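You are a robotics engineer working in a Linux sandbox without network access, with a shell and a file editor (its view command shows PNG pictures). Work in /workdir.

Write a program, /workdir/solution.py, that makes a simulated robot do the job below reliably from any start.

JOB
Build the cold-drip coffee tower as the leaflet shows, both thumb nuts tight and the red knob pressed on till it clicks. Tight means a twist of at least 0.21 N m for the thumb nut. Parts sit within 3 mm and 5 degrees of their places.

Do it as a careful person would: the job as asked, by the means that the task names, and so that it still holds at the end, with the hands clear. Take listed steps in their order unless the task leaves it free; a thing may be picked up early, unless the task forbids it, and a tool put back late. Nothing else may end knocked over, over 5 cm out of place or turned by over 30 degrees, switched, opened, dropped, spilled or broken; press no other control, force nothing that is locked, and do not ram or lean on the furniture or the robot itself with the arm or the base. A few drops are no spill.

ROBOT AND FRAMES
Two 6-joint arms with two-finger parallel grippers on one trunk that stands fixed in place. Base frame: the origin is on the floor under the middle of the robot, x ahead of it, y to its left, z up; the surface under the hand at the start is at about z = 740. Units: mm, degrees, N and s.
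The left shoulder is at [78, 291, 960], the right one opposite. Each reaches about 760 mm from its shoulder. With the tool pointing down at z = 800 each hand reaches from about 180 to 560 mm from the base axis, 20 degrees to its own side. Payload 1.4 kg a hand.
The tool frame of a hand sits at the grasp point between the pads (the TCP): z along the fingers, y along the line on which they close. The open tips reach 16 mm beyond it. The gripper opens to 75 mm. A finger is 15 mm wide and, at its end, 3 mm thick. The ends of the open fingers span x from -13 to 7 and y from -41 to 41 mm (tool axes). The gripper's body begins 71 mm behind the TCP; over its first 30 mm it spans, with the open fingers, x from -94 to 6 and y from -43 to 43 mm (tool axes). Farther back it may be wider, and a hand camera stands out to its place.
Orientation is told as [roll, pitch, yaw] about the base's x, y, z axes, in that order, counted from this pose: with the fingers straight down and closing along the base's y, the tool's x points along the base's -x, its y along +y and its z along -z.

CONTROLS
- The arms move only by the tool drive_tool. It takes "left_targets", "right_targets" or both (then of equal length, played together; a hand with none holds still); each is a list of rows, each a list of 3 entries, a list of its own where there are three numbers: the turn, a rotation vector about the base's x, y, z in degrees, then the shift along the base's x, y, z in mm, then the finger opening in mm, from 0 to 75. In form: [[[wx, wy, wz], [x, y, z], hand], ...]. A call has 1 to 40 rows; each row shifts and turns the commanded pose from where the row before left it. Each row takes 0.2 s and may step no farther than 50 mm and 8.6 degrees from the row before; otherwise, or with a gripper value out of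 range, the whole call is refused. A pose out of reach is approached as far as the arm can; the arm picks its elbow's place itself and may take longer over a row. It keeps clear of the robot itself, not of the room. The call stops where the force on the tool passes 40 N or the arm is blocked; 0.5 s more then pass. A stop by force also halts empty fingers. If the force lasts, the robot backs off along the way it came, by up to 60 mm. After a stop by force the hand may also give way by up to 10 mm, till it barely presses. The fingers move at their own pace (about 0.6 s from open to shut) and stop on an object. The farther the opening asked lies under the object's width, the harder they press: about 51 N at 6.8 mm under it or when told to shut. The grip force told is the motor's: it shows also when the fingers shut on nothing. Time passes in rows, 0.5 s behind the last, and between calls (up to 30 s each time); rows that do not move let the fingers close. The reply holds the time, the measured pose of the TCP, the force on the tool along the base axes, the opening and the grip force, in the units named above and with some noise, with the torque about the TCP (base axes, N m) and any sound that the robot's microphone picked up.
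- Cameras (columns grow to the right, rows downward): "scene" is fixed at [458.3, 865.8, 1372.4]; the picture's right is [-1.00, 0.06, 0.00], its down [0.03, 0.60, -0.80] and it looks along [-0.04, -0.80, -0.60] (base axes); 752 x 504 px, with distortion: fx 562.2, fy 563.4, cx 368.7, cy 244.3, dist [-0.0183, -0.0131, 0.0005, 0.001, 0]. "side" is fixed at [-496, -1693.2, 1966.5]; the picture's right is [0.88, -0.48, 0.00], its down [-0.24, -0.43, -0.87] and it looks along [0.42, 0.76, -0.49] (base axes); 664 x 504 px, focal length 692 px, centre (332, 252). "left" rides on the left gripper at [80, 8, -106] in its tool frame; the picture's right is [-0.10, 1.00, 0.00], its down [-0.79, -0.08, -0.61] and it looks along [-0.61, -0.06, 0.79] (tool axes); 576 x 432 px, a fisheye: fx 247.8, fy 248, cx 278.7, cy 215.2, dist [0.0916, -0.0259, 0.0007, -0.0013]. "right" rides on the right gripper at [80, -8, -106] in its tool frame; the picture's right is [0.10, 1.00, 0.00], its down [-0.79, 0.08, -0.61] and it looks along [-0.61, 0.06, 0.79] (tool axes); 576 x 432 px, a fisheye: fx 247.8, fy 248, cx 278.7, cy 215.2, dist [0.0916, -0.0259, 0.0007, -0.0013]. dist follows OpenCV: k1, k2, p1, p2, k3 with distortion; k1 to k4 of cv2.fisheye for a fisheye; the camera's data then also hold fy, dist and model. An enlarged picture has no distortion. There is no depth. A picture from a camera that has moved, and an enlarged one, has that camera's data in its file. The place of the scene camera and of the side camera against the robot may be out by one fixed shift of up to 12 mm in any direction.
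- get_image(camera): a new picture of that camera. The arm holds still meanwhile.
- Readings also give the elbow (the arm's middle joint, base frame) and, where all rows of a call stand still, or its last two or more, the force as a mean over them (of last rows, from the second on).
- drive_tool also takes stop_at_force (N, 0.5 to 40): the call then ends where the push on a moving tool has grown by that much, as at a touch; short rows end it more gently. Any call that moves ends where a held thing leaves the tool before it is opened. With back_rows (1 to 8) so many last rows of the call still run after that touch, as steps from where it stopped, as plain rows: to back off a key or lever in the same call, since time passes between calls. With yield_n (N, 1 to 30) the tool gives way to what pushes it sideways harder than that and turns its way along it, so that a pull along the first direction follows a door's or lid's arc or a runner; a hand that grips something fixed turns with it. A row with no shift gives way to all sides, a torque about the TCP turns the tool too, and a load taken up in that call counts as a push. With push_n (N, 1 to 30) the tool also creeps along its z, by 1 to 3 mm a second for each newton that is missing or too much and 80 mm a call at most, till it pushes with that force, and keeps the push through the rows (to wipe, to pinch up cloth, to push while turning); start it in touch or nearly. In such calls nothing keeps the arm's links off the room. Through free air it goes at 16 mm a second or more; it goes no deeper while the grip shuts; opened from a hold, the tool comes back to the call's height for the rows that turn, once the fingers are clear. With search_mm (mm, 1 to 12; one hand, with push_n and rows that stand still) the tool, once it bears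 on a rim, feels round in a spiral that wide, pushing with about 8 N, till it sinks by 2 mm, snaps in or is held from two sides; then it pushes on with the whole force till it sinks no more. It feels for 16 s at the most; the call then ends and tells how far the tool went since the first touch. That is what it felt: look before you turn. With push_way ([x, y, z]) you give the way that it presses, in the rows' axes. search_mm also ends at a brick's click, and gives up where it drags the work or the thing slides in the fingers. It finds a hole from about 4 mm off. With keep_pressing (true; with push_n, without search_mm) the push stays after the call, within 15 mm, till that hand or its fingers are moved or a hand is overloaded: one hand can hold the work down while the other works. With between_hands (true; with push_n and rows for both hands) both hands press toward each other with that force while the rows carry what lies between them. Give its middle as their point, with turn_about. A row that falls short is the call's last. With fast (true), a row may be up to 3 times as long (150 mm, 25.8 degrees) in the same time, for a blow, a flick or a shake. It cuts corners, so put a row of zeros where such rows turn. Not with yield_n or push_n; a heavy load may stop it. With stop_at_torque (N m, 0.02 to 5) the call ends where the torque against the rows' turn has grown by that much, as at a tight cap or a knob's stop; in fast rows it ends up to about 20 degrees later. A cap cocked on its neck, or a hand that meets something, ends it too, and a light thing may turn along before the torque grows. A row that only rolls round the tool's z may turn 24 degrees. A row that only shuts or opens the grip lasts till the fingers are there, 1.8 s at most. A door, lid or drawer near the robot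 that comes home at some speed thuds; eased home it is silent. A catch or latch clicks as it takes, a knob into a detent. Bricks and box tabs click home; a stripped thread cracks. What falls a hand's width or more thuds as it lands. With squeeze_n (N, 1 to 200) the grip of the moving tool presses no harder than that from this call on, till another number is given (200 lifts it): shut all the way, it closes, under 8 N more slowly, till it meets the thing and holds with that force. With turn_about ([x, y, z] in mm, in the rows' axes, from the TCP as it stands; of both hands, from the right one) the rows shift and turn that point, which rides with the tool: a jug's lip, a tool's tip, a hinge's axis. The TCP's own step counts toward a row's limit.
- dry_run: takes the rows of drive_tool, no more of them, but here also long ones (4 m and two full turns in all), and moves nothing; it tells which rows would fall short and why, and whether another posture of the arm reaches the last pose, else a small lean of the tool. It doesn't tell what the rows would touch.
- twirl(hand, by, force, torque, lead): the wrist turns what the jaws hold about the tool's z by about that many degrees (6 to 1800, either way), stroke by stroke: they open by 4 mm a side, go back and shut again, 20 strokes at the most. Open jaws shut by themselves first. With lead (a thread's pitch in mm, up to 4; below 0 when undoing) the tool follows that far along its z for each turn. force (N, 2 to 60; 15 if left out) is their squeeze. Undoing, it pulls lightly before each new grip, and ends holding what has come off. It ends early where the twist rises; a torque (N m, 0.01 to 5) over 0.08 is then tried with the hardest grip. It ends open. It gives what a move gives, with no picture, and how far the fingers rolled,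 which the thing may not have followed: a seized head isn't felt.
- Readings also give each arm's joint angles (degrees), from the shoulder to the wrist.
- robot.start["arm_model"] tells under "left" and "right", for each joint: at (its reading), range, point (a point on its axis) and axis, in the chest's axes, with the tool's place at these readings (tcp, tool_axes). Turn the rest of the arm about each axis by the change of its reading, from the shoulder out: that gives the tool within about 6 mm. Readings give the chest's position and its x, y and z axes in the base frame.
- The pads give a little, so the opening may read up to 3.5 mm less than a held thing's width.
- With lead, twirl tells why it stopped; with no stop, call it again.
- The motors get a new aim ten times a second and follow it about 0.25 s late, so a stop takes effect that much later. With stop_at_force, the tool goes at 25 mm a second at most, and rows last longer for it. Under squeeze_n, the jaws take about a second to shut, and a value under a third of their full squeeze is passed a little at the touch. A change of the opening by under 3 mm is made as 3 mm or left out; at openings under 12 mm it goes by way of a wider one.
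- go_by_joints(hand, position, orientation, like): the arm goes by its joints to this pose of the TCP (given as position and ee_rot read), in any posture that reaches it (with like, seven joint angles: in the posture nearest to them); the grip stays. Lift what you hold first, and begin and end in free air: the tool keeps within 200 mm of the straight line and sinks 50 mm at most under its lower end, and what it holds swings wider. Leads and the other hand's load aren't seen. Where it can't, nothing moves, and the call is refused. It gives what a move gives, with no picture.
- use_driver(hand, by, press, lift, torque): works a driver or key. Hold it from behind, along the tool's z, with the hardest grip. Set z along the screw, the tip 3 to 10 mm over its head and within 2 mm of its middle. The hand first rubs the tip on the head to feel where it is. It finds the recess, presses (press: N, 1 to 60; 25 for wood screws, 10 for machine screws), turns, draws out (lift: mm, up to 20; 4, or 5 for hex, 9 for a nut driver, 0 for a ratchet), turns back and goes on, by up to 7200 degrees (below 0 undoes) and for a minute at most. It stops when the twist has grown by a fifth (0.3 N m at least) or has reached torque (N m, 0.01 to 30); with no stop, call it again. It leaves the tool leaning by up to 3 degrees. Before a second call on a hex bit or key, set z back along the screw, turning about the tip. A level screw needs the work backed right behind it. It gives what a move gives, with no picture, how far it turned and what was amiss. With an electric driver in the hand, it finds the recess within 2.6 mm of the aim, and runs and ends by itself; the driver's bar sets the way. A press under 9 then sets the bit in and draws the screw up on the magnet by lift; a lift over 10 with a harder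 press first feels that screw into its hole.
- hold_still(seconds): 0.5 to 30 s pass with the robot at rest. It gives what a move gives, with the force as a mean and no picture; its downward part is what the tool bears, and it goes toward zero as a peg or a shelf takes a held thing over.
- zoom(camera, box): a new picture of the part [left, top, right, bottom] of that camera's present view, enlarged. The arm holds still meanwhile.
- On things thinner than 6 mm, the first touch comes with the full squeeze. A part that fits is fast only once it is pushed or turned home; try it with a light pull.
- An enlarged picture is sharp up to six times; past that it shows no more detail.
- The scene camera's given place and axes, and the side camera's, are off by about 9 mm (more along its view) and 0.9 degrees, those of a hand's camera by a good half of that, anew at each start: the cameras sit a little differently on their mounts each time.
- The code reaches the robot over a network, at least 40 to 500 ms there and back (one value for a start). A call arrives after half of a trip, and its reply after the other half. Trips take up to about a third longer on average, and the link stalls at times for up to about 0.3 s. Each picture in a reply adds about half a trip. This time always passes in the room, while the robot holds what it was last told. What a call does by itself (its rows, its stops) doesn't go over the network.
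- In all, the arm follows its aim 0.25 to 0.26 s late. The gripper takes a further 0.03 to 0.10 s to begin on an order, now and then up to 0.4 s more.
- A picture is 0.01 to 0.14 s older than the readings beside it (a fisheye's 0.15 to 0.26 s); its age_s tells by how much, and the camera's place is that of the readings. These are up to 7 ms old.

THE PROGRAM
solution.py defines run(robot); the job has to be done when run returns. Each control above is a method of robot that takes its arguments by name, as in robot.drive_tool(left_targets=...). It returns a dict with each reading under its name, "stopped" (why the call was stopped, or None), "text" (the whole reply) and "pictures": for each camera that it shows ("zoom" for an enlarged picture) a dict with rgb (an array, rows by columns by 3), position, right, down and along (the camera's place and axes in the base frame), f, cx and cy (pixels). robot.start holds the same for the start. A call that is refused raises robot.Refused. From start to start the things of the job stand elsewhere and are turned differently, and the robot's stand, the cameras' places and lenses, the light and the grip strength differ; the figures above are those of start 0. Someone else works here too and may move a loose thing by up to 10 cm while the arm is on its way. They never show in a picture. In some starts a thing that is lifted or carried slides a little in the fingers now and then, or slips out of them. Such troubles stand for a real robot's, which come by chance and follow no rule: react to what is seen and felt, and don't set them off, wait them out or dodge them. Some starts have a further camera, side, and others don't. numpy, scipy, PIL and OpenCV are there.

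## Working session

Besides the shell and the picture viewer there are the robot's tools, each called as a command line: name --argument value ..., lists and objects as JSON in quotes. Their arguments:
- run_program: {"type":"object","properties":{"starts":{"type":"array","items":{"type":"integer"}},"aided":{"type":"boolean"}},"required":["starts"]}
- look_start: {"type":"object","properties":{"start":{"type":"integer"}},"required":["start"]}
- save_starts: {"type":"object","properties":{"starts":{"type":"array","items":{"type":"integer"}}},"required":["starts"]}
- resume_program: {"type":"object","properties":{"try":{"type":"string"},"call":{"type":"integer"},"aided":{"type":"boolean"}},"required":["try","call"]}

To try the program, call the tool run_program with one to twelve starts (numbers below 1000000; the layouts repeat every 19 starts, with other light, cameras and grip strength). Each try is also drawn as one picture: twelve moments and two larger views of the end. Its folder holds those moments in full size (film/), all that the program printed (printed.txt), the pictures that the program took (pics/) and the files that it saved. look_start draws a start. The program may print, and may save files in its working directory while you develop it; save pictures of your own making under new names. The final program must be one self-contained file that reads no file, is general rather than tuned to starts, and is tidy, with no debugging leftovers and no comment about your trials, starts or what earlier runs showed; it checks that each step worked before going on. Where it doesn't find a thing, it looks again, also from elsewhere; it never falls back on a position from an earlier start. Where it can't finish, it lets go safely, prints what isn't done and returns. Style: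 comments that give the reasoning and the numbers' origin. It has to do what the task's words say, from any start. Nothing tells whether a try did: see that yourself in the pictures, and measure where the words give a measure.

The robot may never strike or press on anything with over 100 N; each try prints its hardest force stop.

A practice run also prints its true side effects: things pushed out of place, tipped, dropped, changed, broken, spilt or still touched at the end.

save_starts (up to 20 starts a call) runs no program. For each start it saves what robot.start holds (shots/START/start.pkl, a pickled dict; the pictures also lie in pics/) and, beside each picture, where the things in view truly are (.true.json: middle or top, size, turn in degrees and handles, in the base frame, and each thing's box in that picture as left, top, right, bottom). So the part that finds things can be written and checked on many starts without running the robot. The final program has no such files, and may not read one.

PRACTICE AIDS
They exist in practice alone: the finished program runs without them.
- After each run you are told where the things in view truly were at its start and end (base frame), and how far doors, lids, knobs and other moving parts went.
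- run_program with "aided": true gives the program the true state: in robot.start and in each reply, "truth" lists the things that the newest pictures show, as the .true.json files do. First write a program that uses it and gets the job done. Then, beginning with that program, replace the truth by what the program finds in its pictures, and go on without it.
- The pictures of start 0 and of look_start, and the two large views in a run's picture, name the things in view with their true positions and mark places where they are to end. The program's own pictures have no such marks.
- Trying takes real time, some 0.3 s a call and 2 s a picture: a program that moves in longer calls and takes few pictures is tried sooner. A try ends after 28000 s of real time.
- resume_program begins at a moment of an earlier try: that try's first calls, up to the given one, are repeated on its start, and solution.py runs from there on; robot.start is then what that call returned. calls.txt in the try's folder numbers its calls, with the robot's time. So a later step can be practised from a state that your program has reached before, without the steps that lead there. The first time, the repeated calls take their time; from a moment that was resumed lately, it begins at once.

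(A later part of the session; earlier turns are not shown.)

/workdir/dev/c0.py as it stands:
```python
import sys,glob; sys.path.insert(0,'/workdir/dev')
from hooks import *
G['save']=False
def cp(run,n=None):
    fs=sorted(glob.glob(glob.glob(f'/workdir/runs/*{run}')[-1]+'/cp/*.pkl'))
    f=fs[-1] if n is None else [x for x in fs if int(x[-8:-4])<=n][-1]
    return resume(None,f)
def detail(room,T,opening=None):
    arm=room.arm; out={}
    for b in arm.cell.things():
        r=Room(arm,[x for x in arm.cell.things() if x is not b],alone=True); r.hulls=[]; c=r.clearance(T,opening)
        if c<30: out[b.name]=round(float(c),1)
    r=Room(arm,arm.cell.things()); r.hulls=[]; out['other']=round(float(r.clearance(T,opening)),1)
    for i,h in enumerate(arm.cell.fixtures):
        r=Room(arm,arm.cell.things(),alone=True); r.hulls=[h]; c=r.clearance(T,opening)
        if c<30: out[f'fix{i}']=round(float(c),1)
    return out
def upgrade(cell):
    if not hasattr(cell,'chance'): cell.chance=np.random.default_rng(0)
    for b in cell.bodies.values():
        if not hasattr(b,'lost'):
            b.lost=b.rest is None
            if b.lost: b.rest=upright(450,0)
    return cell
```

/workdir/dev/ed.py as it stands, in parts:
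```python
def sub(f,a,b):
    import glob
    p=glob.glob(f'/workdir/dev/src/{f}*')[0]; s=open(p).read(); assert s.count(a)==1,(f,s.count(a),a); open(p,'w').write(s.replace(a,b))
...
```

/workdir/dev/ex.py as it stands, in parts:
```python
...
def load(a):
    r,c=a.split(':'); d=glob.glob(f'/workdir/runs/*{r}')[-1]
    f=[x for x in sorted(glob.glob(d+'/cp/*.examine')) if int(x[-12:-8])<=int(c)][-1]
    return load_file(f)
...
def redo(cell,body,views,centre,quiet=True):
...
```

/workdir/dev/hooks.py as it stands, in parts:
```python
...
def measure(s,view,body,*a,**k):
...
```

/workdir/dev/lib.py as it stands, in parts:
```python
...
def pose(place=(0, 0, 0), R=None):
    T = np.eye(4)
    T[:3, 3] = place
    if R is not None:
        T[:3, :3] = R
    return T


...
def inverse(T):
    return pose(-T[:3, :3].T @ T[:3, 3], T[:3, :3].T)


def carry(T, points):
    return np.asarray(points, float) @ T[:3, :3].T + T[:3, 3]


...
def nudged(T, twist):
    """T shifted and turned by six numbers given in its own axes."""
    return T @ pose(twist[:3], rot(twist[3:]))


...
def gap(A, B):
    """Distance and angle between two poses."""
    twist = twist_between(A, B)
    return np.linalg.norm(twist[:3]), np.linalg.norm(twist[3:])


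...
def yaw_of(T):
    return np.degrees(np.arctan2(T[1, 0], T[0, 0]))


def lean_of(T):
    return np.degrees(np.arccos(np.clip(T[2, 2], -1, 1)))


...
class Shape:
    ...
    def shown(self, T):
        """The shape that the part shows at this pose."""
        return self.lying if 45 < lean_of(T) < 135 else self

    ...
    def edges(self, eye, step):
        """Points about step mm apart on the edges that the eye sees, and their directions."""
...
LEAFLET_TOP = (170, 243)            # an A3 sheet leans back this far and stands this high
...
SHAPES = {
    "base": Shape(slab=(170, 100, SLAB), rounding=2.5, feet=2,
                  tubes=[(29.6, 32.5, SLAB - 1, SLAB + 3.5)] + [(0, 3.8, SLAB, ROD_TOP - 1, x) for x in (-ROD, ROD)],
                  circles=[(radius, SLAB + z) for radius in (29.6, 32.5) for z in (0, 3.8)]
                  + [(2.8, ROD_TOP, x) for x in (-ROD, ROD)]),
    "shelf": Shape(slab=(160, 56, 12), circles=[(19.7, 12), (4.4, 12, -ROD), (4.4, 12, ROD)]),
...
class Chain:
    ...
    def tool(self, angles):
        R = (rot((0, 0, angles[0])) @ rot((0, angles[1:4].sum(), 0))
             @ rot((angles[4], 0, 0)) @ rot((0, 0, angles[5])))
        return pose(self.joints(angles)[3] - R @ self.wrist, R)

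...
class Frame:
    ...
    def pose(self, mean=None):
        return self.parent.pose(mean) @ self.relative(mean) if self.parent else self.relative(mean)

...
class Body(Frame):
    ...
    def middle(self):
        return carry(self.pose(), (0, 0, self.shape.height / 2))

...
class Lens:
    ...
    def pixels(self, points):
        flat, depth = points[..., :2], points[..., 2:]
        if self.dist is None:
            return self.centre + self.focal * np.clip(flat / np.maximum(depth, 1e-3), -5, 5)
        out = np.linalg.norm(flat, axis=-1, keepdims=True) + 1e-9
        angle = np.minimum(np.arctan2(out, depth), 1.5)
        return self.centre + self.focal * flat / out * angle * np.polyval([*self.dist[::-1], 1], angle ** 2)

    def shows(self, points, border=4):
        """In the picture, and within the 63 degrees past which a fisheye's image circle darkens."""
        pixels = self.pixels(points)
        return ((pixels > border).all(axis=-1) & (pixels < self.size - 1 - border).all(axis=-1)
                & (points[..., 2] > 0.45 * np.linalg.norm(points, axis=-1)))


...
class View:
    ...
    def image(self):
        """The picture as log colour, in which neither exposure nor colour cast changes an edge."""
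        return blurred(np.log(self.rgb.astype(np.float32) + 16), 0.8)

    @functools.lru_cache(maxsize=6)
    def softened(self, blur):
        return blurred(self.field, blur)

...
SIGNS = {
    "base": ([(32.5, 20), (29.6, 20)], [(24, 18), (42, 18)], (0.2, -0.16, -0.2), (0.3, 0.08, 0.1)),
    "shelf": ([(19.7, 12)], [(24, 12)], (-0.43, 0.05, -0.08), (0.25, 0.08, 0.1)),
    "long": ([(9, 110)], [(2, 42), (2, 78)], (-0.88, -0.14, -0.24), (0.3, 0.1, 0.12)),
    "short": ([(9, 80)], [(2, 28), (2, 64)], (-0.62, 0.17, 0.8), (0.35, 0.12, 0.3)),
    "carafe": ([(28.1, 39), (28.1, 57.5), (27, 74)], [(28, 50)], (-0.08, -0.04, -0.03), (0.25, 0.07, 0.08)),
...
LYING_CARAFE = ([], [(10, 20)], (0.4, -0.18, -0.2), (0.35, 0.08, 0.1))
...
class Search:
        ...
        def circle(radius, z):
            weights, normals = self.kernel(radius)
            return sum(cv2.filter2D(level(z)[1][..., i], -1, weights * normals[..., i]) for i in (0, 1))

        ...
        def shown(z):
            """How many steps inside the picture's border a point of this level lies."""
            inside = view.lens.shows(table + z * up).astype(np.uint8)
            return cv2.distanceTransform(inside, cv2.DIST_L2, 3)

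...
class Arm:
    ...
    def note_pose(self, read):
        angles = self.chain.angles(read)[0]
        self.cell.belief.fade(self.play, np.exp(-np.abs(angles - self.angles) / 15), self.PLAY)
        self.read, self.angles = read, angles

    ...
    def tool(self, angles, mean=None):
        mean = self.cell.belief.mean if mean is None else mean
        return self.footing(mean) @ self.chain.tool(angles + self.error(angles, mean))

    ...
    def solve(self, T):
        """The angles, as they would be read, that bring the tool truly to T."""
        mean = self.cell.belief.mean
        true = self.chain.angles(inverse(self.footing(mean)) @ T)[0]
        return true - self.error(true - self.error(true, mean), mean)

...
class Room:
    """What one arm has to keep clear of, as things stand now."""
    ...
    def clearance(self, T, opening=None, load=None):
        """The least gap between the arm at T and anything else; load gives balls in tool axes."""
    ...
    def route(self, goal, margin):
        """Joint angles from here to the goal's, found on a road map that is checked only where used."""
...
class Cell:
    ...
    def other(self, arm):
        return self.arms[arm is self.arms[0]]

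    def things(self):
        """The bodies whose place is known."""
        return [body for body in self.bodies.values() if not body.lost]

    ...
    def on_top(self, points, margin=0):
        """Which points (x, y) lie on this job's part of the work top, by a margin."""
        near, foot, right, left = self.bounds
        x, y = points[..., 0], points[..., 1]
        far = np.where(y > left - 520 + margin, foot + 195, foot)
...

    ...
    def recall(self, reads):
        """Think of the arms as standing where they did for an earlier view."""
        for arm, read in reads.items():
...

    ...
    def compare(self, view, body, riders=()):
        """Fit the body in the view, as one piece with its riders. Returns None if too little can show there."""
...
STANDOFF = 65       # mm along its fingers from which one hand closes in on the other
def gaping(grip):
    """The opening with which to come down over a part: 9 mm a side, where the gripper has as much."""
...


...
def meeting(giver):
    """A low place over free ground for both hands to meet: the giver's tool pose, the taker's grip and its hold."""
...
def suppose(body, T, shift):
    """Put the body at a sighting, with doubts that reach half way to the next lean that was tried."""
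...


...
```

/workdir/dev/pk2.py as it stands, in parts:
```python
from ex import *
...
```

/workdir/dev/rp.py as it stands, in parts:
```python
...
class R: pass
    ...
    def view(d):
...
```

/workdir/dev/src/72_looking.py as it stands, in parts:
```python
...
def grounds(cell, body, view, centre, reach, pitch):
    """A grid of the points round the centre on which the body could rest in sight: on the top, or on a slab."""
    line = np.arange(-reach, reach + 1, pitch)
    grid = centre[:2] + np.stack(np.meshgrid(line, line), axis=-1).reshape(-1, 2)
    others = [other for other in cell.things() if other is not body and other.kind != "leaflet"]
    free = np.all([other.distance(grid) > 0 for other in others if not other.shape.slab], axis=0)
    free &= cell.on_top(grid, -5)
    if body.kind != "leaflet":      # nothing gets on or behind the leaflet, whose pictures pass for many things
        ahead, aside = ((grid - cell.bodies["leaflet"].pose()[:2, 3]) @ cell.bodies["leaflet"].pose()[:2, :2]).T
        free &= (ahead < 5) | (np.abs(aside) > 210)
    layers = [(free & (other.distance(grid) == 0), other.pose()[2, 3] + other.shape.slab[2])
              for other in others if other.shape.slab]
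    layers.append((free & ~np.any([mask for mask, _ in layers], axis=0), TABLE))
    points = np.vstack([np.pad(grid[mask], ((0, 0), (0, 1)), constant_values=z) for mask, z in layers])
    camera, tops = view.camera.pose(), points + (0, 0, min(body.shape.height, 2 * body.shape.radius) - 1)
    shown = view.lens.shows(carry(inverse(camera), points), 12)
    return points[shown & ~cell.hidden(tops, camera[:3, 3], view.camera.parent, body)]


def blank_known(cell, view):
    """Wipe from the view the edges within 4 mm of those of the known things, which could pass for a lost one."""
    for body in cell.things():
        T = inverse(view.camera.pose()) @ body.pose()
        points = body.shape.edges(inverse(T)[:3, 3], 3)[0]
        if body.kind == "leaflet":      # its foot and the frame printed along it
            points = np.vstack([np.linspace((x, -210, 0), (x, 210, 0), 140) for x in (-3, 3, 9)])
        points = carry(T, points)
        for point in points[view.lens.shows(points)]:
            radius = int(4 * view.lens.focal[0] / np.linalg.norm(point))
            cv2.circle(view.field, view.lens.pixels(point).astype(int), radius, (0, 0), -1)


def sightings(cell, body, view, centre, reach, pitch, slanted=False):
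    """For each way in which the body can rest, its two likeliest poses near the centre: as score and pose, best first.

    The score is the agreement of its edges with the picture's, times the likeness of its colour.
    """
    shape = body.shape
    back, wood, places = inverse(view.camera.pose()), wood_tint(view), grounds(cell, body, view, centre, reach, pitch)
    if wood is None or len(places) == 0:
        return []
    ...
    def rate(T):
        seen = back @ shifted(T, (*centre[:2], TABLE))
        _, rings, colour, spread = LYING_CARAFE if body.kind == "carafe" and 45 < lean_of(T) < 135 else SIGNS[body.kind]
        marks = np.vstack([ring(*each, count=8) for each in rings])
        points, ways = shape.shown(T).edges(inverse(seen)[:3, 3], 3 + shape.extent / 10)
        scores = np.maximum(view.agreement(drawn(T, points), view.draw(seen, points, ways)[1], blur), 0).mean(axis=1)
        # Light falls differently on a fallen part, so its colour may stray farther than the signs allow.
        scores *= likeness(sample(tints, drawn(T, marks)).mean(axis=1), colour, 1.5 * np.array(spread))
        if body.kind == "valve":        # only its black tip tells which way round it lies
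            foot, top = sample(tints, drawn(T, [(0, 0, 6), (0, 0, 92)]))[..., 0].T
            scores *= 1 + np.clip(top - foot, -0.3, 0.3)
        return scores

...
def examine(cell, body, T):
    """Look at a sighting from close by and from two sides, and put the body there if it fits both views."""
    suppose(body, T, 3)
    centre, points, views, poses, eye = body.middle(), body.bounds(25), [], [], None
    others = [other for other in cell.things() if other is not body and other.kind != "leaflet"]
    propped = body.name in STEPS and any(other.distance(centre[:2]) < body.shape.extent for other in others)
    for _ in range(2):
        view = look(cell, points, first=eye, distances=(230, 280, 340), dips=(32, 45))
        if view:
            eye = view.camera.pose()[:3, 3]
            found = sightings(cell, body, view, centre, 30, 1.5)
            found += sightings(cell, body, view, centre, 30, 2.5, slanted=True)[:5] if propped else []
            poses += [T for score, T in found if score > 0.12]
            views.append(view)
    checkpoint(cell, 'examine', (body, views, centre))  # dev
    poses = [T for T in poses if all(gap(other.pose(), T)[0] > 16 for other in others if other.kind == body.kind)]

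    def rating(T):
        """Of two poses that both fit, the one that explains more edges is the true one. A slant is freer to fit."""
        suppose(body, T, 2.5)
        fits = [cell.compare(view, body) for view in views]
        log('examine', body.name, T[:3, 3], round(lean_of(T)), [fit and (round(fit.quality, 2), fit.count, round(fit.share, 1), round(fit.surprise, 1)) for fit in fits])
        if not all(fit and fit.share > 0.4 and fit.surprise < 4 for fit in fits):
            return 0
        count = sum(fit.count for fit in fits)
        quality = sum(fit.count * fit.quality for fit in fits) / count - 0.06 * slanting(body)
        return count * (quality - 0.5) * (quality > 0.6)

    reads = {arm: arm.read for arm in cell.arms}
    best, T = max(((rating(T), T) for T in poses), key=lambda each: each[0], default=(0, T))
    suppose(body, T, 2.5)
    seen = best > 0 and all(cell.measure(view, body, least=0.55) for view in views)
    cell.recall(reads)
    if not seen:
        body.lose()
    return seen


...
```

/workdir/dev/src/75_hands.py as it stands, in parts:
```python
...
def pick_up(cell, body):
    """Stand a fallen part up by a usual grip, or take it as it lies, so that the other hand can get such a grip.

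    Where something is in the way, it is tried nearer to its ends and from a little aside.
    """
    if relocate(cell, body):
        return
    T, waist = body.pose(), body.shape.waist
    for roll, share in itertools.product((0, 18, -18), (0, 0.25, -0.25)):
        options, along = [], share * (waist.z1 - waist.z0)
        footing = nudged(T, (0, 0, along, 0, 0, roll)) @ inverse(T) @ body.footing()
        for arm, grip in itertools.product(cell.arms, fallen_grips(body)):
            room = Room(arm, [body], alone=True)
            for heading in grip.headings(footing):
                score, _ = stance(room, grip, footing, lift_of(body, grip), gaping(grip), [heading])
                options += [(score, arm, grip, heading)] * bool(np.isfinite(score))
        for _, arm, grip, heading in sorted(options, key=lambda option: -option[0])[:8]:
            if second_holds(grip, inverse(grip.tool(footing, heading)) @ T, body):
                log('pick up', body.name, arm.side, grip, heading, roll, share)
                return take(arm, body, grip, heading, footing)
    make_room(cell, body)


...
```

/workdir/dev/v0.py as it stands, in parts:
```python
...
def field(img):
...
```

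View /workdir/pics/m.png

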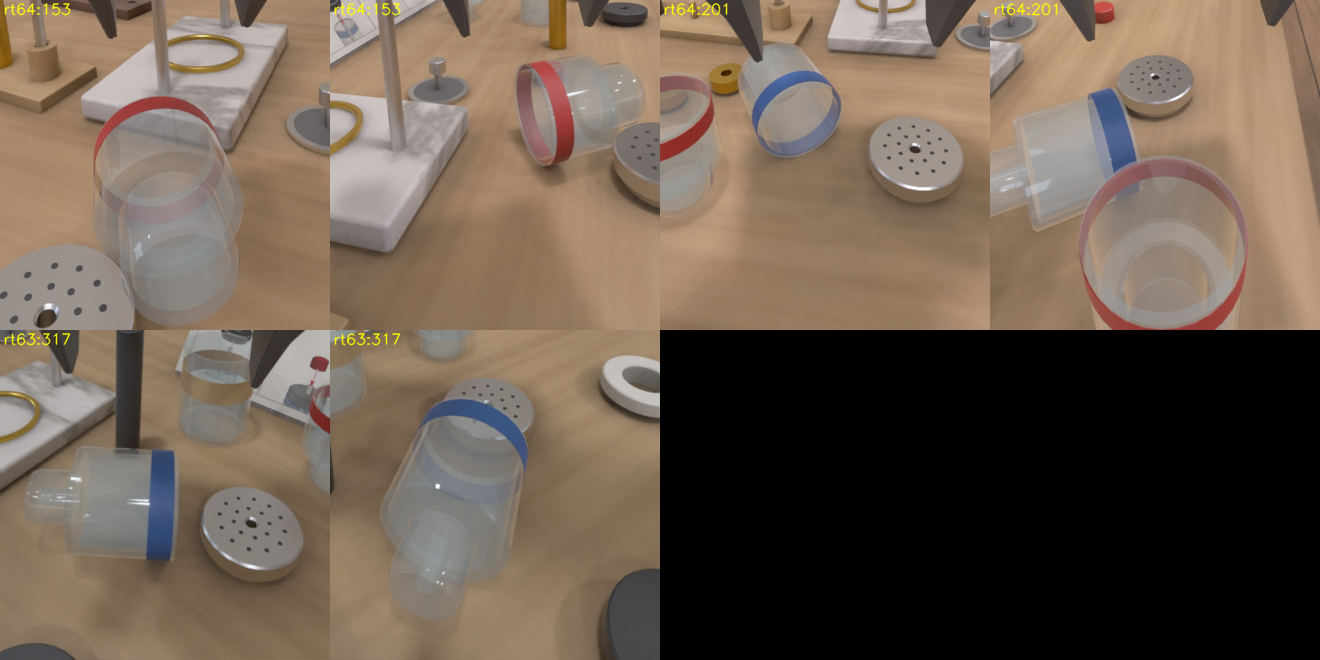

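```bash
cd /workdir/dev; cat > /tmp/e.py <<'E'
from ed import *
sub('72_looking.py','''    poses = [T for T in poses if all(gap(other.pose(), T)[0] > 16 for other in others if other.kind == body.kind)]
''','''    # A lying part's boldest piece looks the same either way round, so it is also tried end for end about that.
    poses += [nudged(T, (0, 0, 2 * body.shape.tubes[0].middle, 180, 0, 0)) for T in poses if round(lean_of(T)) == 90]
    poses = [T for T in poses if all(gap(other.pose(), T)[0] > 16 for other in others if other.kind == body.kind)]
''')
sub('72_looking.py','''        _, rings, colour, spread = LYING_CARAFE if body.kind == "carafe" and 45 < lean_of(T) < 135 else SIGNS[body.kind]
''','''        _, rings, colour, spread = LYING_CARAFE if shape.shown(T) is SHAPES["carafe"].lying else SIGNS[body.kind]
''')
E
PYTHONPATH=. python3 /tmp/e.py; python3 build.py; python3 ex.py 046_start64:153 | awk '{ if ($0 ~ /\] 90 / || $0 ~ /->/) print }' | cut -c1-200; python3 sk.py 046_start203:206:283:450:-96 046_start200:213:286:581:-50
```

```text
examine cup [467.42  98.36 768.4 ] 90 [(0.73, 348, 1.0, 0.7), (0.77, 272, 1.0, 0.7)]
examine cup [519.32  45.   786.4 ] 90 [(0.34, 316, 1.0, 3.1), (0.28, 229, 0.9, 5.5)]
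examine cup [467.42 101.36 768.4 ] 90 [(0.74, 346, 1.0, 1.3), (0.77, 276, 1.0, 1.3)]
examine cup [443.48  66.59 768.4 ] 90 [(0.15, 304, 1.0, 3.9), (0.23, 336, 1.0, 0.2)]
examine cup [369.71  32.19 768.4 ] 90 [(0.87, 440, 1.0, 0.7), (0.93, 251, 1.0, 0.8)]
examine cup [403.9   69.55 786.4 ] 90 [(0.3, 384, 1.0, 3.3), (0.19, 261, 0.9, 6.1)]
examine cup [369.71  35.19 768.4 ] 90 [(0.88, 438, 1.0, 0.7), (0.93, 253, 1.0, 0.6)]
examine cup [418.72 181.96 768.4 ] 90 [(0.19, 258, 0.9, 3.7), (0.17, 425, 1.0, 3.6)]
  -> True [397.09  52.18 768.57] 90 13.4
046_start203 211 carafe [ 463. -183.  777.] [(0.18, 55, 187), (0.16, 55, 143), (0.16, 72, 180), (0.16, 90, 146), (0.16, 90, 142)]
046_start203 213 carafe [ 463. -183.  777.] [(0.18, 72, 180), (0.18, 90, 146), (0.17, 55, 153), (0.17, 55, 178), (0.17, 72, 152)]
046_start203 223 carafe [ 480. -100.  777.] [(0.21, 90, 185), (0.21, 90, 7), (0.21, 55, 165), (0.19, 72, 169), (0.16, 72, 160)]
046_start200 239 lid [ 480. -100.  748.] [(0.19, 90, 117), (0.19, 90, 82), (0.12, 180, 13), (0.12, 0, 12), (0.08, 0, 28)]
```

View /workdir/pics/m.png

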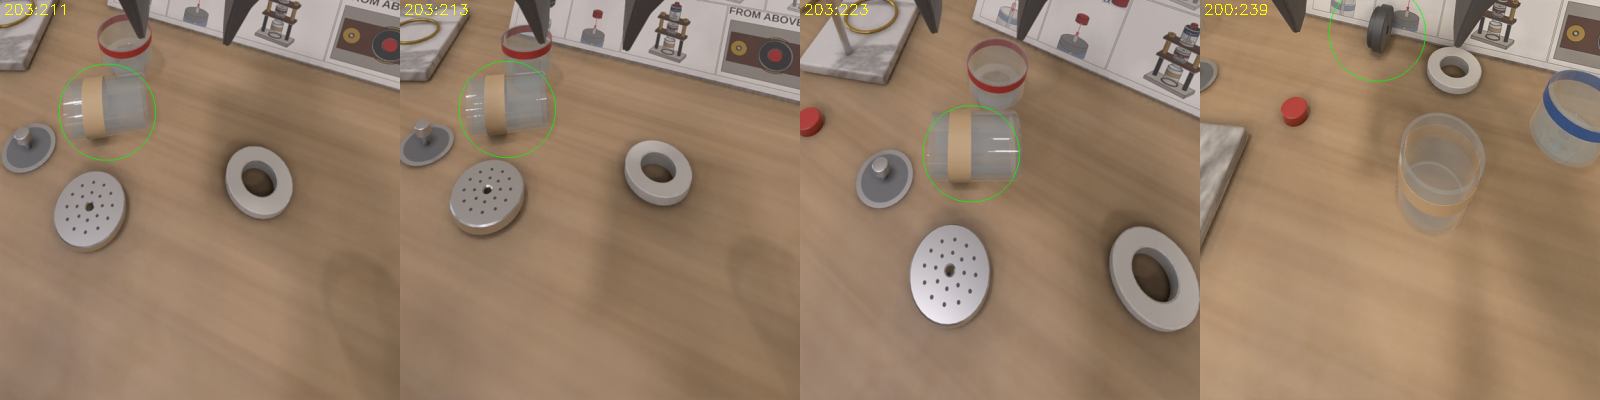

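```bash
cd /workdir/dev; cat > /tmp/e.py <<'E'
from ed import *
sub('72_looking.py','''    """Wipe from the view the edges within 4 mm of those of the known things, which could pass for a lost one."""
    for body in cell.things():
        T = inverse(view.camera.pose()) @ body.pose()
        points = body.shape.edges(inverse(T)[:3, 3], 3)[0]
        if body.kind == "leaflet":      # its foot and the frame printed along it
            points = np.vstack([np.linspace((x, -210, 0), (x, 210, 0), 140) for x in (-3, 3, 9)])
        points = carry(T, points)
        for point in points[view.lens.shows(points)]:
            radius = int(4 * view.lens.focal[0] / np.linalg.norm(point))
            cv2.circle(view.field, view.lens.pixels(point).astype(int), radius, (0, 0), -1)
''','''    """Wipe from the view the edges within 4 mm of those of the known things, which could pass for a lost one.

    The leaflet's print is only dimmed, as a part may show in front of it.
    """
    back, weights = inverse(view.camera.pose()), np.ones(view.field.shape[:2], np.float32)

    def paint(T, points, radius, weight):
        points = carry(back @ T, points)
        for point in points[view.lens.shows(points, -20)]:
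            size = int(radius * view.lens.focal[0] / np.linalg.norm(point))
            cv2.circle(weights, view.lens.pixels(point).astype(int), size, weight, -1)

    foot = np.linspace((0, -210, 0), (0, 210, 0), 60)
    face = [foot + (x, 0, z) for x, z in np.linspace((0, 0), LEAFLET_TOP, 42)]
    paint(cell.bodies["leaflet"].pose(), np.vstack(face), 6, 0.5)
    paint(cell.bodies["leaflet"].pose(), foot, 8, 0)
    for body in cell.things():
        paint(body.pose(), body.shape.edges(inverse(back @ body.pose())[:3, 3], 3)[0], 4, 0)
    view.field *= weights[..., None]
''')
E
PYTHONPATH=. python3 /tmp/e.py; python3 build.py; python3 sk.py 046_start203:206:283:450:-96 046_start200:213:286:581:-50
```

```text
046_start203 211 carafe [ 463. -183.  777.] [(0.15, 90, 7), (0.13, 72, 19), (0.12, 90, 36), (0.12, 55, 23), (0.11, 0, 145)]
046_start203 213 carafe [ 463. -183.  777.] [(0.16, 90, 7), (0.14, 55, 16), (0.14, 72, 8), (0.14, 90, 36), (0.13, 55, 41)]
046_start203 223 carafe [ 480. -100.  777.] [(0.21, 90, 185), (0.21, 90, 7), (0.15, 72, 15), (0.15, 72, 190), (0.14, 55, 19)]
046_start200 239 lid [ 480. -100.  748.] [(0.17, 90, 200), (0.13, 90, 4), (0.12, 180, 13), (0.11, 0, 12), (0.08, 0, 188)]
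```

```bash
cd /workdir/dev; rm -f exlist.pkl; (time PART=0 timeout 560 python3 exr.py) > /tmp/a0.txt 2>&1 & sleep 100; ls -la exlist.pkl; PART=1 timeout 460 python3 exr.py > /tmp/a1.txt 2>&1; wait; cat /tmp/a0.txt /tmp/a1.txt | cut -c1-150
```

```text
-rw-r--r-- 1 agent agent 74336 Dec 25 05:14 exlist.pkl
037_start13:182 long 1 found True off 14 lean 0 true 0 XX [515. 385. 800.]
043_start55:480 short 2 found False off 29 lean 90 true 0 XX [578.  55. 759.]
045_start62:225 carafe found False off 22 lean 55 true 90 XX [214. 179. 784.]
045_start64:118 nut 1 found True off 182 lean 46 true 0 XX [471. 261. 754.]
045_start65:95 nut 2 found True off 15 lean 0 true 0 XX [177. 189. 747.]
046_start60:315 collar found False off 4 lean 0 true 0 XX [274.  61. 749.]
046_start61:136 disc found False off 11 lean 30 true 25 XX [408.  76. 760.]
046_start63:104 short 1 found False off 28 lean 68 true 105 XX [473. 259. 777.]
046_start63:221 long 1 found True off 17 lean 90 true 90 XX [449. 342. 749.]
49 of 58

real	5m42.301s
user	6m5.483s
sys	0m4.687s
032_start30:670 collar found True off 14 lean 0 true 0 XX [ 341. -309.  748.]
045_start60:65 nut 2 found True off 50 lean 179 true 0 XX [328.  40. 748.]
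045_start62:201 carafe found False off 33 lean 72 true 90 XX [219. 155. 778.]
046_start60:226 collar found False off 4 lean 0 true 0 XX [274.  61. 749.]
046_start63:59 shelf 1 found True off 15 lean 6 true 6 XX [484. 201. 759.]
046_start63:156 long 2 found True off 17 lean 91 true 90 XX [485. 277. 761.]
52 of 58
```

```bash
cd /workdir/dev; for c in 046_start60:315 046_start60:226 046_start61:136 046_start63:104 043_start55:480; do python3 ex.py $c | python3 -c "
import sys,re
L=sys.stdin.read().split('\n'); print(L[0][:150]); R=[]
for l in L:
    if l.startswith('examine'):
        f=re.findall(r'\(([\d.]+), (\d+), ([\d.]+), ([\d.]+)\)',l)
        if f: R.append((sum(float(a[0]) for a in f)/len(f),l))
for q,l in sorted(R)[::-1][:3]: print('  ',l[:140])
print(L[-2])"; done; python3 ex.py -n 046_start60:315 046_start60:226 046_start61:136 046_start63:104 043_start55:480 045_start62:225 >/dev/null
```

```text
046_start60:315 collar [274.   63.  748.5] [([271.0, 59.0, 748.0], 0)]
   examine collar [274.  60. 740.] 0 [(0.94, 516, 1.0, 0.6), (0.53, 511, 1.0, 0.6)]
   examine collar [274.   61.5 740. ] 0 [(0.94, 518, 1.0, 0.7), (0.53, 509, 1.0, 0.2)]
   examine collar [271.39  62.53 744.97] 15 [(0.92, 532, 1.0, 3.1), (0.41, 499, 1.0, 2.2)]
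  -> False [274.38  60.8  748.52] 0 5.6
046_start60:226 collar [274.45  60.7  748.5 ] [([271.0, 59.0, 748.0], 0)]
   examine collar [274.45  62.2  740.  ] 0 [(0.92, 528, 1.0, 1.0), (0.52, 507, 1.0, 0.5)]
   examine collar [274.45  59.2  740.  ] 0 [(0.92, 525, 1.0, 0.8), (0.52, 509, 1.0, 0.7)]
   examine collar [274.58  64.3  744.97] 15 [(0.58, 545, 1.0, 2.8), (0.4, 518, 1.0, 2.7)]
  -> False [274.43  61.11 748.53] 0 5.4
046_start61:136 disc [414.6   88.57 748.5 ] [([412.0, 86.0, 758.0], 25)]
   examine disc [403.85  76.09 752.2 ] 30 [(0.61, 319, 1.0, 2.6), (0.87, 402, 1.0, 3.6)]
   examine disc [384.34 101.7  769.17] 45 [(0.2, 475, 1.0, 5.0), (0.55, 413, 1.0, 4.8)]
   examine disc [412.73  67.26 768.22] 150 [(0.37, 398, 1.0, 4.0), (0.36, 330, 1.0, 4.6)]
  -> False [408.1   76.08 759.56] 30 6.3
046_start63:104 short 1 [489.94 269.44 760.96] [([601.0, 182.0, 785.0], 0), ([477.0, 281.0, 760.0], 105)]
   examine short 1 [479.19 249.26 760.96] 90 [(0.96, 147, 1.0, 4.6), (0.79, 182, 1.0, 4.5)]
   examine short 1 [488.03 301.94 760.65] 75 [(0.73, 167, 1.0, 3.3), (0.9, 212, 1.0, 4.5)]
   examine short 1 [520.22 235.94 749.  ] 90 [(0.9, 63, 0.5, 3.6), (0.7, 85, 0.5, 2.1)]
  -> False [473.39 258.79 776.81] 68 3.0
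043_start55:480 short 2 [575.  28. 785.] [([61.0, 211.0, 54.0], 90), ([589.0, 47.0, 785.0], 0)]
043_start55:480 short 2 [575.  28. 785.] [([61.0, 211.0, 54.0], 90), ([589.0, 47.0, 785.0], 0)]Traceback (most recent call last):
  File "/workdir/dev/ex.py", line 25, in <module>
    ok=redo(cell,body,views,centre,'-q' in sys.argv); print('  ->',ok,body.middle(),round(lean_of(body.pose())),round(time.time()-t,1))
  File "/workdir/dev/ex.py", line 17, in redo
    try: return examine(cell,body,pose(centre-(0,0,body.shape.height/2)))
                ~~~~~~~^^^^^^^^^^^^^^^^^^^^^^^^^^^^^^^^^^^^^^^^^^^^^^^^^^
  File "/workdir/dev/lib.py", line 2048, in examine
    found = sightings(cell, body, view, centre, 30, 1.5)
  File "/workdir/dev/lib.py", line 1991, in sightings
    back, wood, places = inverse(view.camera.pose()), wood_tint(view), grounds(cell, body, view, centre, reach, pitch)
                                                      ~~~~~~~~~^^^^^^
  File "/workdir/dev/lib.py", line 828, in wood_tint
    tints = tint(view.image()[::6, ::6]).reshape(-1, 3)
                 ~~~~~~~~~~^^
TypeError: 'numpy.ndarray' object is not callable
Traceback (most recent call last):
  File "/workdir/dev/ex.py", line 27, in <module>
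    im=cv2.resize((255*(v.rgb/255.)**.7).astype(np.uint8)[::-1,::-1,::-1],(330,330),interpolation=cv2.INTER_AREA); cv2.putText(im,a[-8:],(3,14),0,.5,(0,255,255),1,cv2.LINE_AA); ims.append(im)
                        ^^^^^
AttributeError: 'View' object has no attribute 'rgb'
```

View /workdir/pics/m.png

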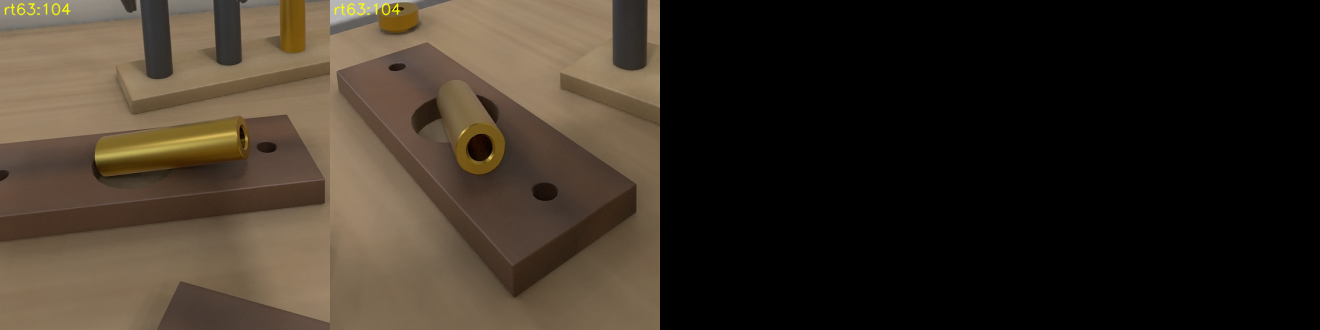

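```bash
cd /workdir/dev; cat > /tmp/e.py <<'E'
from ed import *
sub('72_looking.py','''    seen = best > 0 and all(cell.measure(view, body, least=0.55) for view in views)
''','''    seen = best > 0 and any([cell.measure(view, body, least=0.55) for view in views])
''')
sub('72_looking.py','''and put the body there if it fits both views."""''','''and put the body there if it fits the views."""''')
E
PYTHONPATH=. python3 /tmp/e.py; python3 build.py; python3 -c "
import pickle; L=pickle.load(open('exlist.pkl','rb')); print(len(L), sum(1 for x in L if x[2] and x[2][0]>70))"; (ST=4 PART=0 timeout 560 python3 exr.py -neg) > /tmp/a0.txt 2>&1 & ST=4 PART=1 timeout 560 python3 exr.py -neg > /tmp/a1.txt 2>&1; wait; cat /tmp/a0.txt /tmp/a1.txt | cut -c1-150
```

```text
706 528
032_start21:847 nut 2 found True off 263 lean 0 true 0 XX [432.  -4. 747.]
039_start26:272 long 1 found True off 177 lean 94 true 0 XX [ 230. -175.  744.]
64 of 66
032_start31:1493 nut 1 found True off 293 lean 90 true 0 XX [161. 197. 754.]
039_start26:330 long 1 found True off 156 lean 95 true 0 XX [232. 192. 744.]
043_start32:1035 valve found True off 27 lean 0 true 0 XX [541. 247. 798.]
63 of 66
```

```bash
cd /workdir/dev; cat > exs.py <<'E'
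"""exs.py RUN:call ... : show the found pose drawn in the views, with its fits"""
from ex import *
G['verbose']=0; ims=[]
for a in sys.argv[1:]:
    cell,body,views,centre,truth=load(a); upgrade(cell)
    for v in views:
        v.__dict__.pop('softened',None)
        if 'image' in v.__dict__: v.image=(lambda a: lambda: a)(v.image)
    for b in cell.bodies.values(): b.shape=SHAPES.get(b.kind,b.shape)
    ok=redo(cell,body,views,centre); T=body.pose(); suppose(body,T,2.5)
    fits=[cell.compare(v,body) for v in views]
    print(a,body.name,ok,body.middle().round(),round(lean_of(T)),[f and (round(f.quality,2),f.count) for f in fits],[t['centre'] for t in truth if NAMES.get(t['name'])==body.kind])
    for v in views:
        cell.recall(v.reads); im=np.clip(255*((np.exp(v.image())-16).clip(0)/255.)**.7,0,255).astype(np.uint8)[...,::-1].copy()
        S=inverse(v.camera.pose())@T
        for p in v.lens.pixels(carry(S,body.shape.shown(T).edges(inverse(S)[:3,3],4)[0])): cv2.circle(im,p.astype(int),2,(0,255,0),-1)
        im=cv2.resize(im[::-1,::-1],(330,330),interpolation=cv2.INTER_AREA); cv2.putText(im,a[-8:],(3,14),0,.5,(0,255,255),1,cv2.LINE_AA); ims.append(im)
C=4; ims+=[np.zeros_like(ims[0])]*(-len(ims)%C)
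cv2.imwrite('/workdir/pics/m.png',np.vstack([np.hstack(ims[i:i+C]) for i in range(0,len(ims),C)]))
E
python3 exs.py 032_start21:847 039_start26:272 032_start31:1493 039_start26:330 | cut -c1-200
```

```text
032_start21:847 nut 2 True [432.  -4. 747.] 0 [(0.92, 172), (0.94, 176)] [[290.0, 61.0, 959.0]]
039_start26:272 long 1 True [ 230. -175.  744.] 94 [(0.83, 159), (0.55, 159)] [[329.0, -43.0, 808.0], [297.0, 65.0, 808.0]]
032_start31:1493 nut 1 True [161. 197. 754.] 90 [(0.8, 137), (0.79, 137)] [[313.0, 53.0, 959.0]]
039_start26:330 long 1 True [232. 192. 744.] 95 [(0.56, 185), (0.8, 176)] [[329.0, -43.0, 808.0], [297.0, 65.0, 808.0]]
```

View /workdir/pics/m.png

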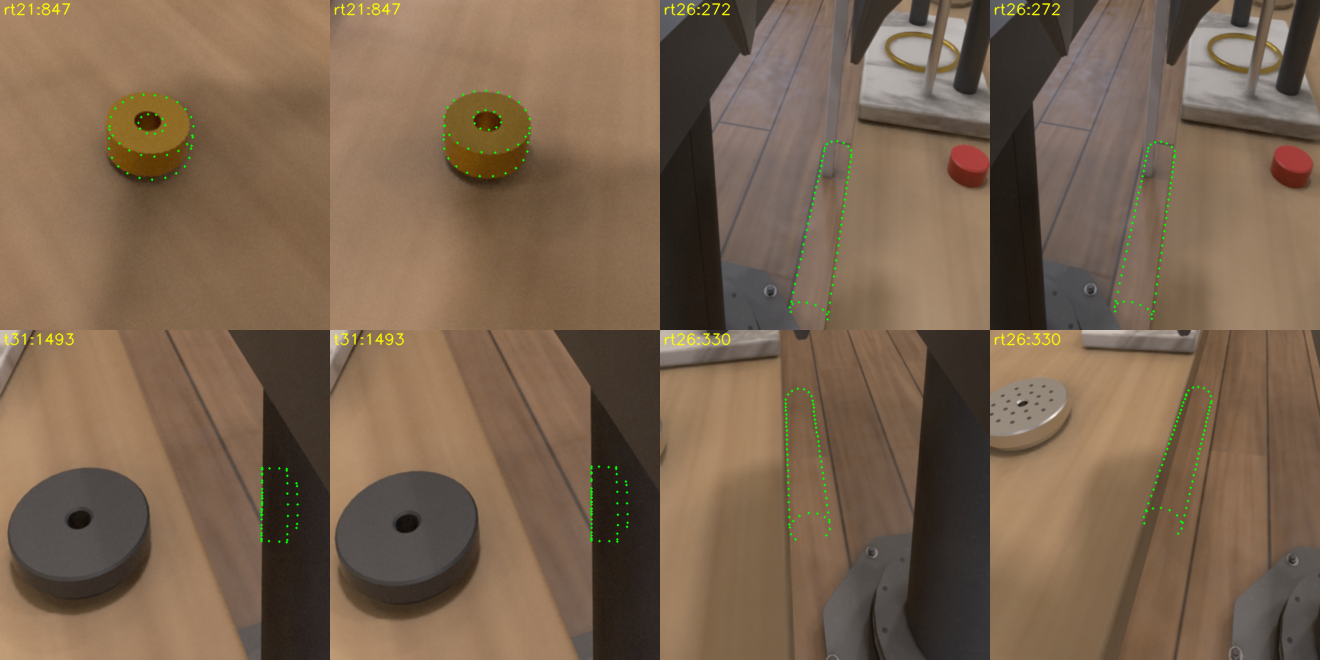

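```bash
cd /workdir/dev; cat > /tmp/e.py <<'E'
from ed import *
sub('72_looking.py','''    free &= cell.on_top(grid, -5)
''','''    free &= cell.on_top(grid, 8)        # the top's edge and the floor's planks would pass for a lying rod
''')
E
PYTHONPATH=. python3 /tmp/e.py; python3 build.py; python3 exs.py 039_start26:272 032_start31:1493 039_start26:330 045_start65:95 045_start62:225 | cut -c1-200; python3 - <<'E'
from ex import *
for a in ['039_start26:272','032_start31:1493','045_start65:95','045_start62:225']:
    cell=load(a)[0]; print(a,np.round(cell.bounds))
E
```

```text
039_start26:272 long 1 False [ 223. -179.  790.] 0 [(0.46, 199), (0.68, 197)] [[329.0, -43.0, 808.0], [297.0, 65.0, 808.0]]
032_start31:1493 nut 1 True [165. 200. 754.] 90 [(0.72, 157), (0.7, 158)] [[313.0, 53.0, 959.0]]
039_start26:330 long 1 False [235. 195. 749.] 0 [(0.47, 185), (0.25, 177)] [[329.0, -43.0, 808.0], [297.0, 65.0, 808.0]]
045_start65:95 nut 2 True [177. 189. 747.] 0 [(0.98, 137), (0.97, 136)] [[192.0, 188.0, 747.0]]
045_start62:225 carafe False [214. 179. 784.] 55 [(0.54, 404), (0.51, 326)] [[228.0, 185.0, 768.0]]
039_start26:272 [ 228.  628. -502.  488.]
032_start31:1493 [ 162.  562. -604.  386.]
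045_start65:95 [ 139.  539. -626.  364.]
045_start62:225 [ 148.  548. -446.  544.]
```

View /workdir/pics/m.png

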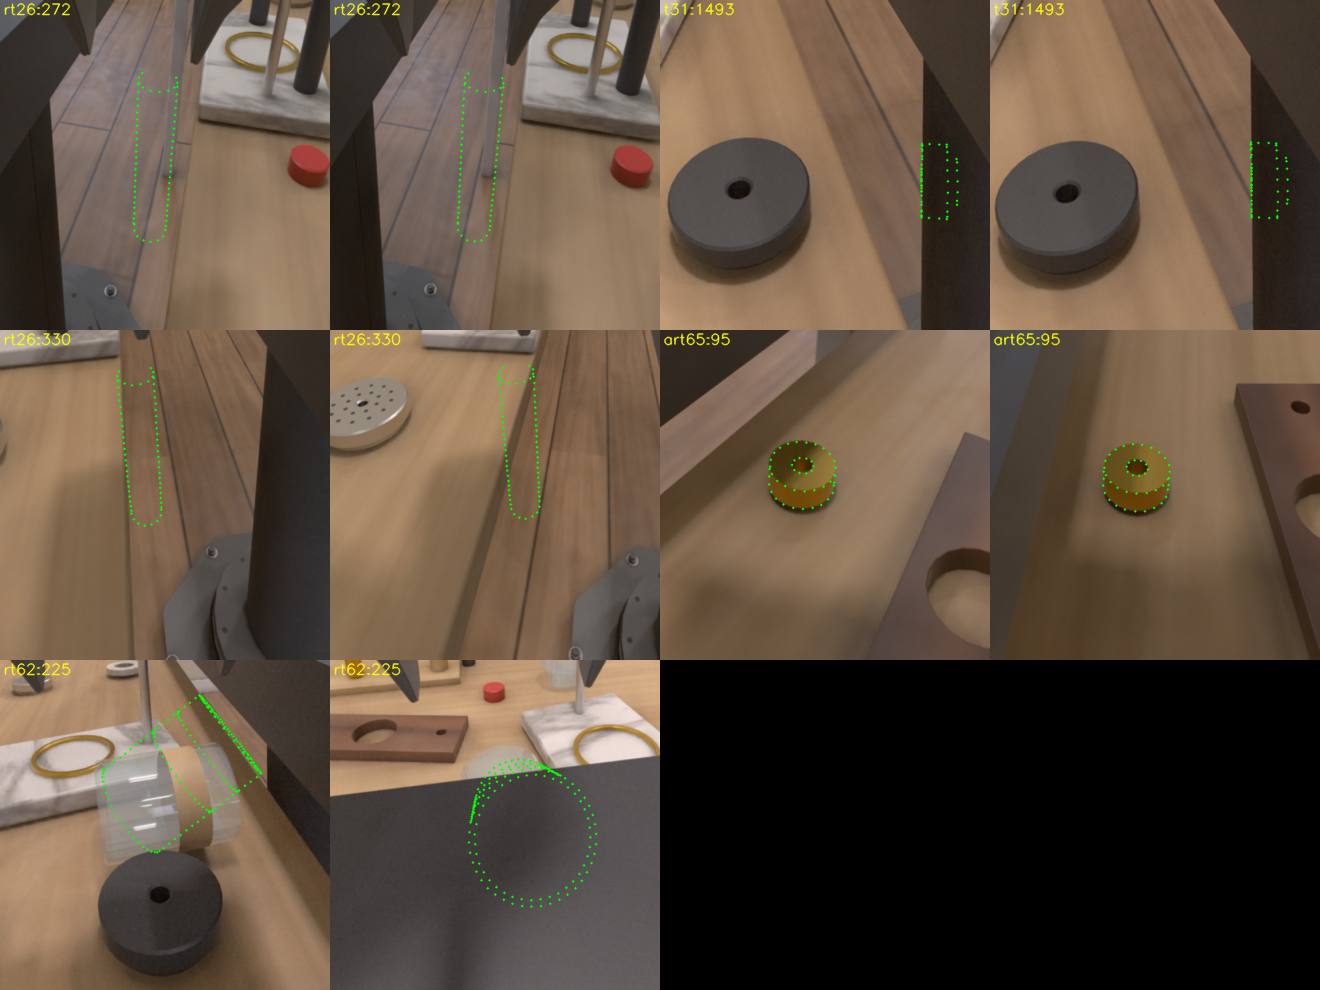

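```bash
cd /workdir/dev; cat > /tmp/e.py <<'E'
from ed import *
sub('75_hands.py','itertools.product((0, 18, -18), (0, 0.25, -0.25))','itertools.product((0, 18, -18, 35, -35), (0, 0.25, -0.25))')
E
PYTHONPATH=. python3 /tmp/e.py; python3 build.py; timeout 500 python3 pk2.py 046_start62:148 046_start66:93; python3 exs.py 046_start62:148 046_start66:93 | cut -c1-200;  W=200 ./lg.sh 046_start65 "meeting|TROUBLE|pick up|found" | head -30
```

```text
046_start62:148 long 2 True [590. 203. 749.] 89 Did('take long 2 left tilt 20 tip 2.0 heading -27 fallen') 1.2
046_start66:93 knob True [249. 174. 753.] 90 Did('take knob left tilt -22 tip 5.0 heading -6 fallen') 1.0
046_start62:148 long 2 True [590. 203. 749.] 89 [(0.6, 157), (0.97, 168)] [[586.0, 204.0, 748.0], [496.0, 396.0, 800.0]]
046_start66:93 knob True [249. 174. 753.] 90 [(0.91, 201), (0.88, 203)] []
[64 r325] found shelf 2 [367.38 72.61 756.39] 24 truth [([378.0, 69.0, 757.0], 112.0, 23), ([277.0, 180.0, 746.0], -81.0, 0)] base [([307.0, -106.0, 852.0], -3.0, 0)]
[103 r397] found nut 2 [369.83 49.07 747.31] 180 truth [([380.0, 45.0, 747.0], -172.0, 180)] base [([307.0, -106.0, 852.0], -3.0, 0)]
[103 r401] pick up nut 2 left 5, tip=1 0 0 0
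[116 r418] meeting [465.32 -219.09 882.43] [-38.52 75.96 33.97 -15.06 59.3 -32.13] 42, tip=4.5 [-16.47 29.88 126.19 -32.68 -57.1 92.77]
[163 r510] found long 1 [316.87 210.16 755.84] 82 truth [([553.0, 189.0, 800.0], -75.0, 0), ([327.0, 206.0, 756.0], -108.0, 81)] base [([307.0, -106.0, 852.0], -3.0, 0)]
[163 r510] pick up long 1 left 5, tip=(2.00), pad=(1.5, 0, 12), width=18, offset=(0, 0), turn=0) -22.05 0 0
[174 r525] meeting [458.02 130.81 859.11] [-23.06 42.31 59.72 67.51 6.48 22.27] 68, tip=73 [64.93 53.64 73.27 -2.57 42.31 -82.79]
[177 r547] TROUBLE long 1 the right arm finds no way truth [([553.0, 189.0, 800.0], -75.0, 0), ([469.0, 129.0, 853.0], -137.0, 97)] base [([307.0, -106.0, 852.0], -3.0, 0)]
[177 r553] meeting [474.43 83.49 850.22] [-32.95 51.85 45.87 72.11 -7.56 28.6 ] 68, tip=73 [62.54 57.08 75.66 -16.48 52.45 -73.89]
[180 r584] TROUBLE long 1 the right arm finds no way truth [([553.0, 189.0, 800.0], -75.0, 0), ([484.0, 76.0, 843.0], -150.0, 91)] base [([307.0, -106.0, 852.0], -3.0, 0)]
[180 r584] TROUBLE long 1 GIVEN UP truth [([553.0, 189.0, 800.0], -75.0, 0), ([484.0, 76.0, 843.0], -150.0, 91)] base [([307.0, -106.0, 852.0], -3.0, 0)]
```

View /workdir/pics/m.png

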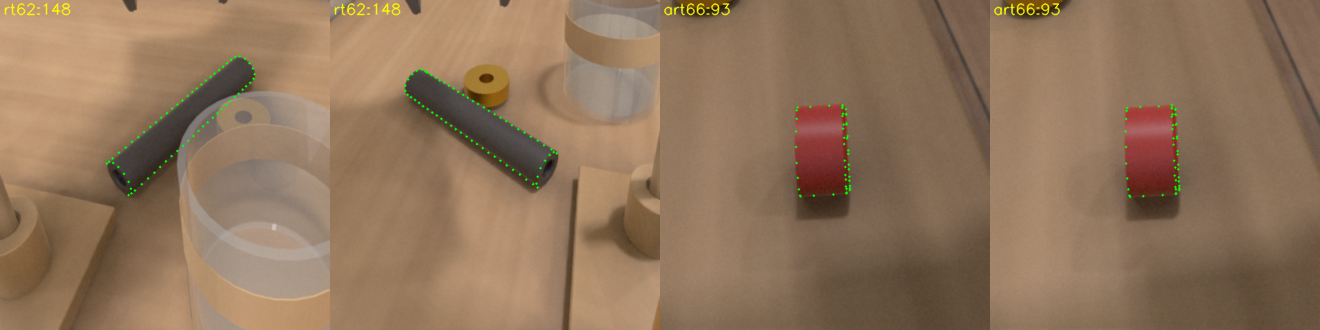

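```bash
cd /workdir/dev; cat c0.py | head -40; ls ../runs/*046_start65/cp | tail -8; cat > q20.py <<'E'
from c0 import *
import time
cell,tag,_=cp('046_start65:177'); giver=[a for a in cell.arms if a.held][0]; body=giver.held; taker=cell.other(giver)
print(giver.pose()[:3,3],taker.pose()[:3,3],taker.angles, cell.bodies['base'].pose()[:3,3],yaw_of(cell.bodies['base'].pose()))
for i in range(4):
    t=time.time(); T,grip,hold=meeting(giver); t1=time.time()-t
    old=giver.read; giver.note_pose(giver.chain.tool(giver.solve(T)))
    taker.opening=gaping(grip)
    goal=body.pose()@hold@pose((0,0,-STANDOFF)); room=Room(taker)
    t=time.time(); r=[room.route(taker.solve(goal),m) is not None for m in (18,8)]
    print(T[:3,3].round(),grip.tilt,taker.solve(goal).round(),round(room.clearance(goal),1),round(Room(taker,alone=True).clearance(goal),1),r,round(t1,1),round(time.time()-t,1))
    giver.note_pose(old)
E
timeout 500 python3 q20.py
```

```text
import sys,glob; sys.path.insert(0,'/workdir/dev')
from hooks import *
G['save']=False
def cp(run,n=None):
    fs=sorted(glob.glob(glob.glob(f'/workdir/runs/*{run}')[-1]+'/cp/*.pkl'))
    f=fs[-1] if n is None else [x for x in fs if int(x[-8:-4])<=n][-1]
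    return resume(None,f)
def detail(room,T,opening=None):
    arm=room.arm; out={}
    for b in arm.cell.things():
        r=Room(arm,[x for x in arm.cell.things() if x is not b],alone=True); r.hulls=[]; c=r.clearance(T,opening)
        if c<30: out[b.name]=round(float(c),1)
    r=Room(arm,arm.cell.things()); r.hulls=[]; out['other']=round(float(r.clearance(T,opening)),1)
    for i,h in enumerate(arm.cell.fixtures):
        r=Room(arm,arm.cell.things(),alone=True); r.hulls=[h]; c=r.clearance(T,opening)
        if c<30: out[f'fix{i}']=round(float(c),1)
    return out
def upgrade(cell):
    if not hasattr(cell,'chance'): cell.chance=np.random.default_rng(0)
    for b in cell.bodies.values():
        if not hasattr(b,'lost'):
            b.lost=b.rest is None
            if b.lost: b.rest=upright(450,0)
    return cell
0064.examine
0097.pkl
0099.seek
0103.examine
0156.pkl
0159.seek
0163.examine
0177.pklTraceback (most recent call last):
  File "/workdir/dev/q20.py", line 3, in <module>
    cell,tag,_=cp('046_start65:177'); giver=[a for a in cell.arms if a.held][0]; body=giver.held; taker=cell.other(giver)
               ~~^^^^^^^^^^^^^^^^^^^
  File "/workdir/dev/c0.py", line 5, in cp
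    fs=sorted(glob.glob(glob.glob(f'/workdir/runs/*{run}')[-1]+'/cp/*.pkl'))
                        ~~~~~~~~~~~~~~~~~~~~~~~~~~~~~~~~~~^^^^
IndexError: list index out of range
```

```bash
cd /workdir/dev; sed -i "s/cp('046_start65:177')/cp('046_start65',177)/" q20.py; timeout 500 python3 q20.py
```

```text
[458.14 132.38 861.69] [ 291.06 -402.47 1044.46] [-24.09 -22.01  95.82  72.5    1.87   0.26] [ 298.06 -102.66  740.  ] -2.673459981181442
[474.  83. 850.] 68 [ 69.  49.  86. -13.  58. -68.] 15.0 15.0 [False, False] 2.6 10.6
[411.  65. 857.] 68 [ 74.  63.  39.  69.  64. -17.] -8.7 38.6 [False, False] 2.6 10.1
[365.  33. 851.] 68 [ 70.  24.  86.  57.  24. -89.] 18.7 34.8 [True, True] 2.7 0.5
[386.  81. 871.] 68 [ 70.  14. 111.   9.  26. -84.] 18.7 23.2 [True, True] 2.7 0.8
```

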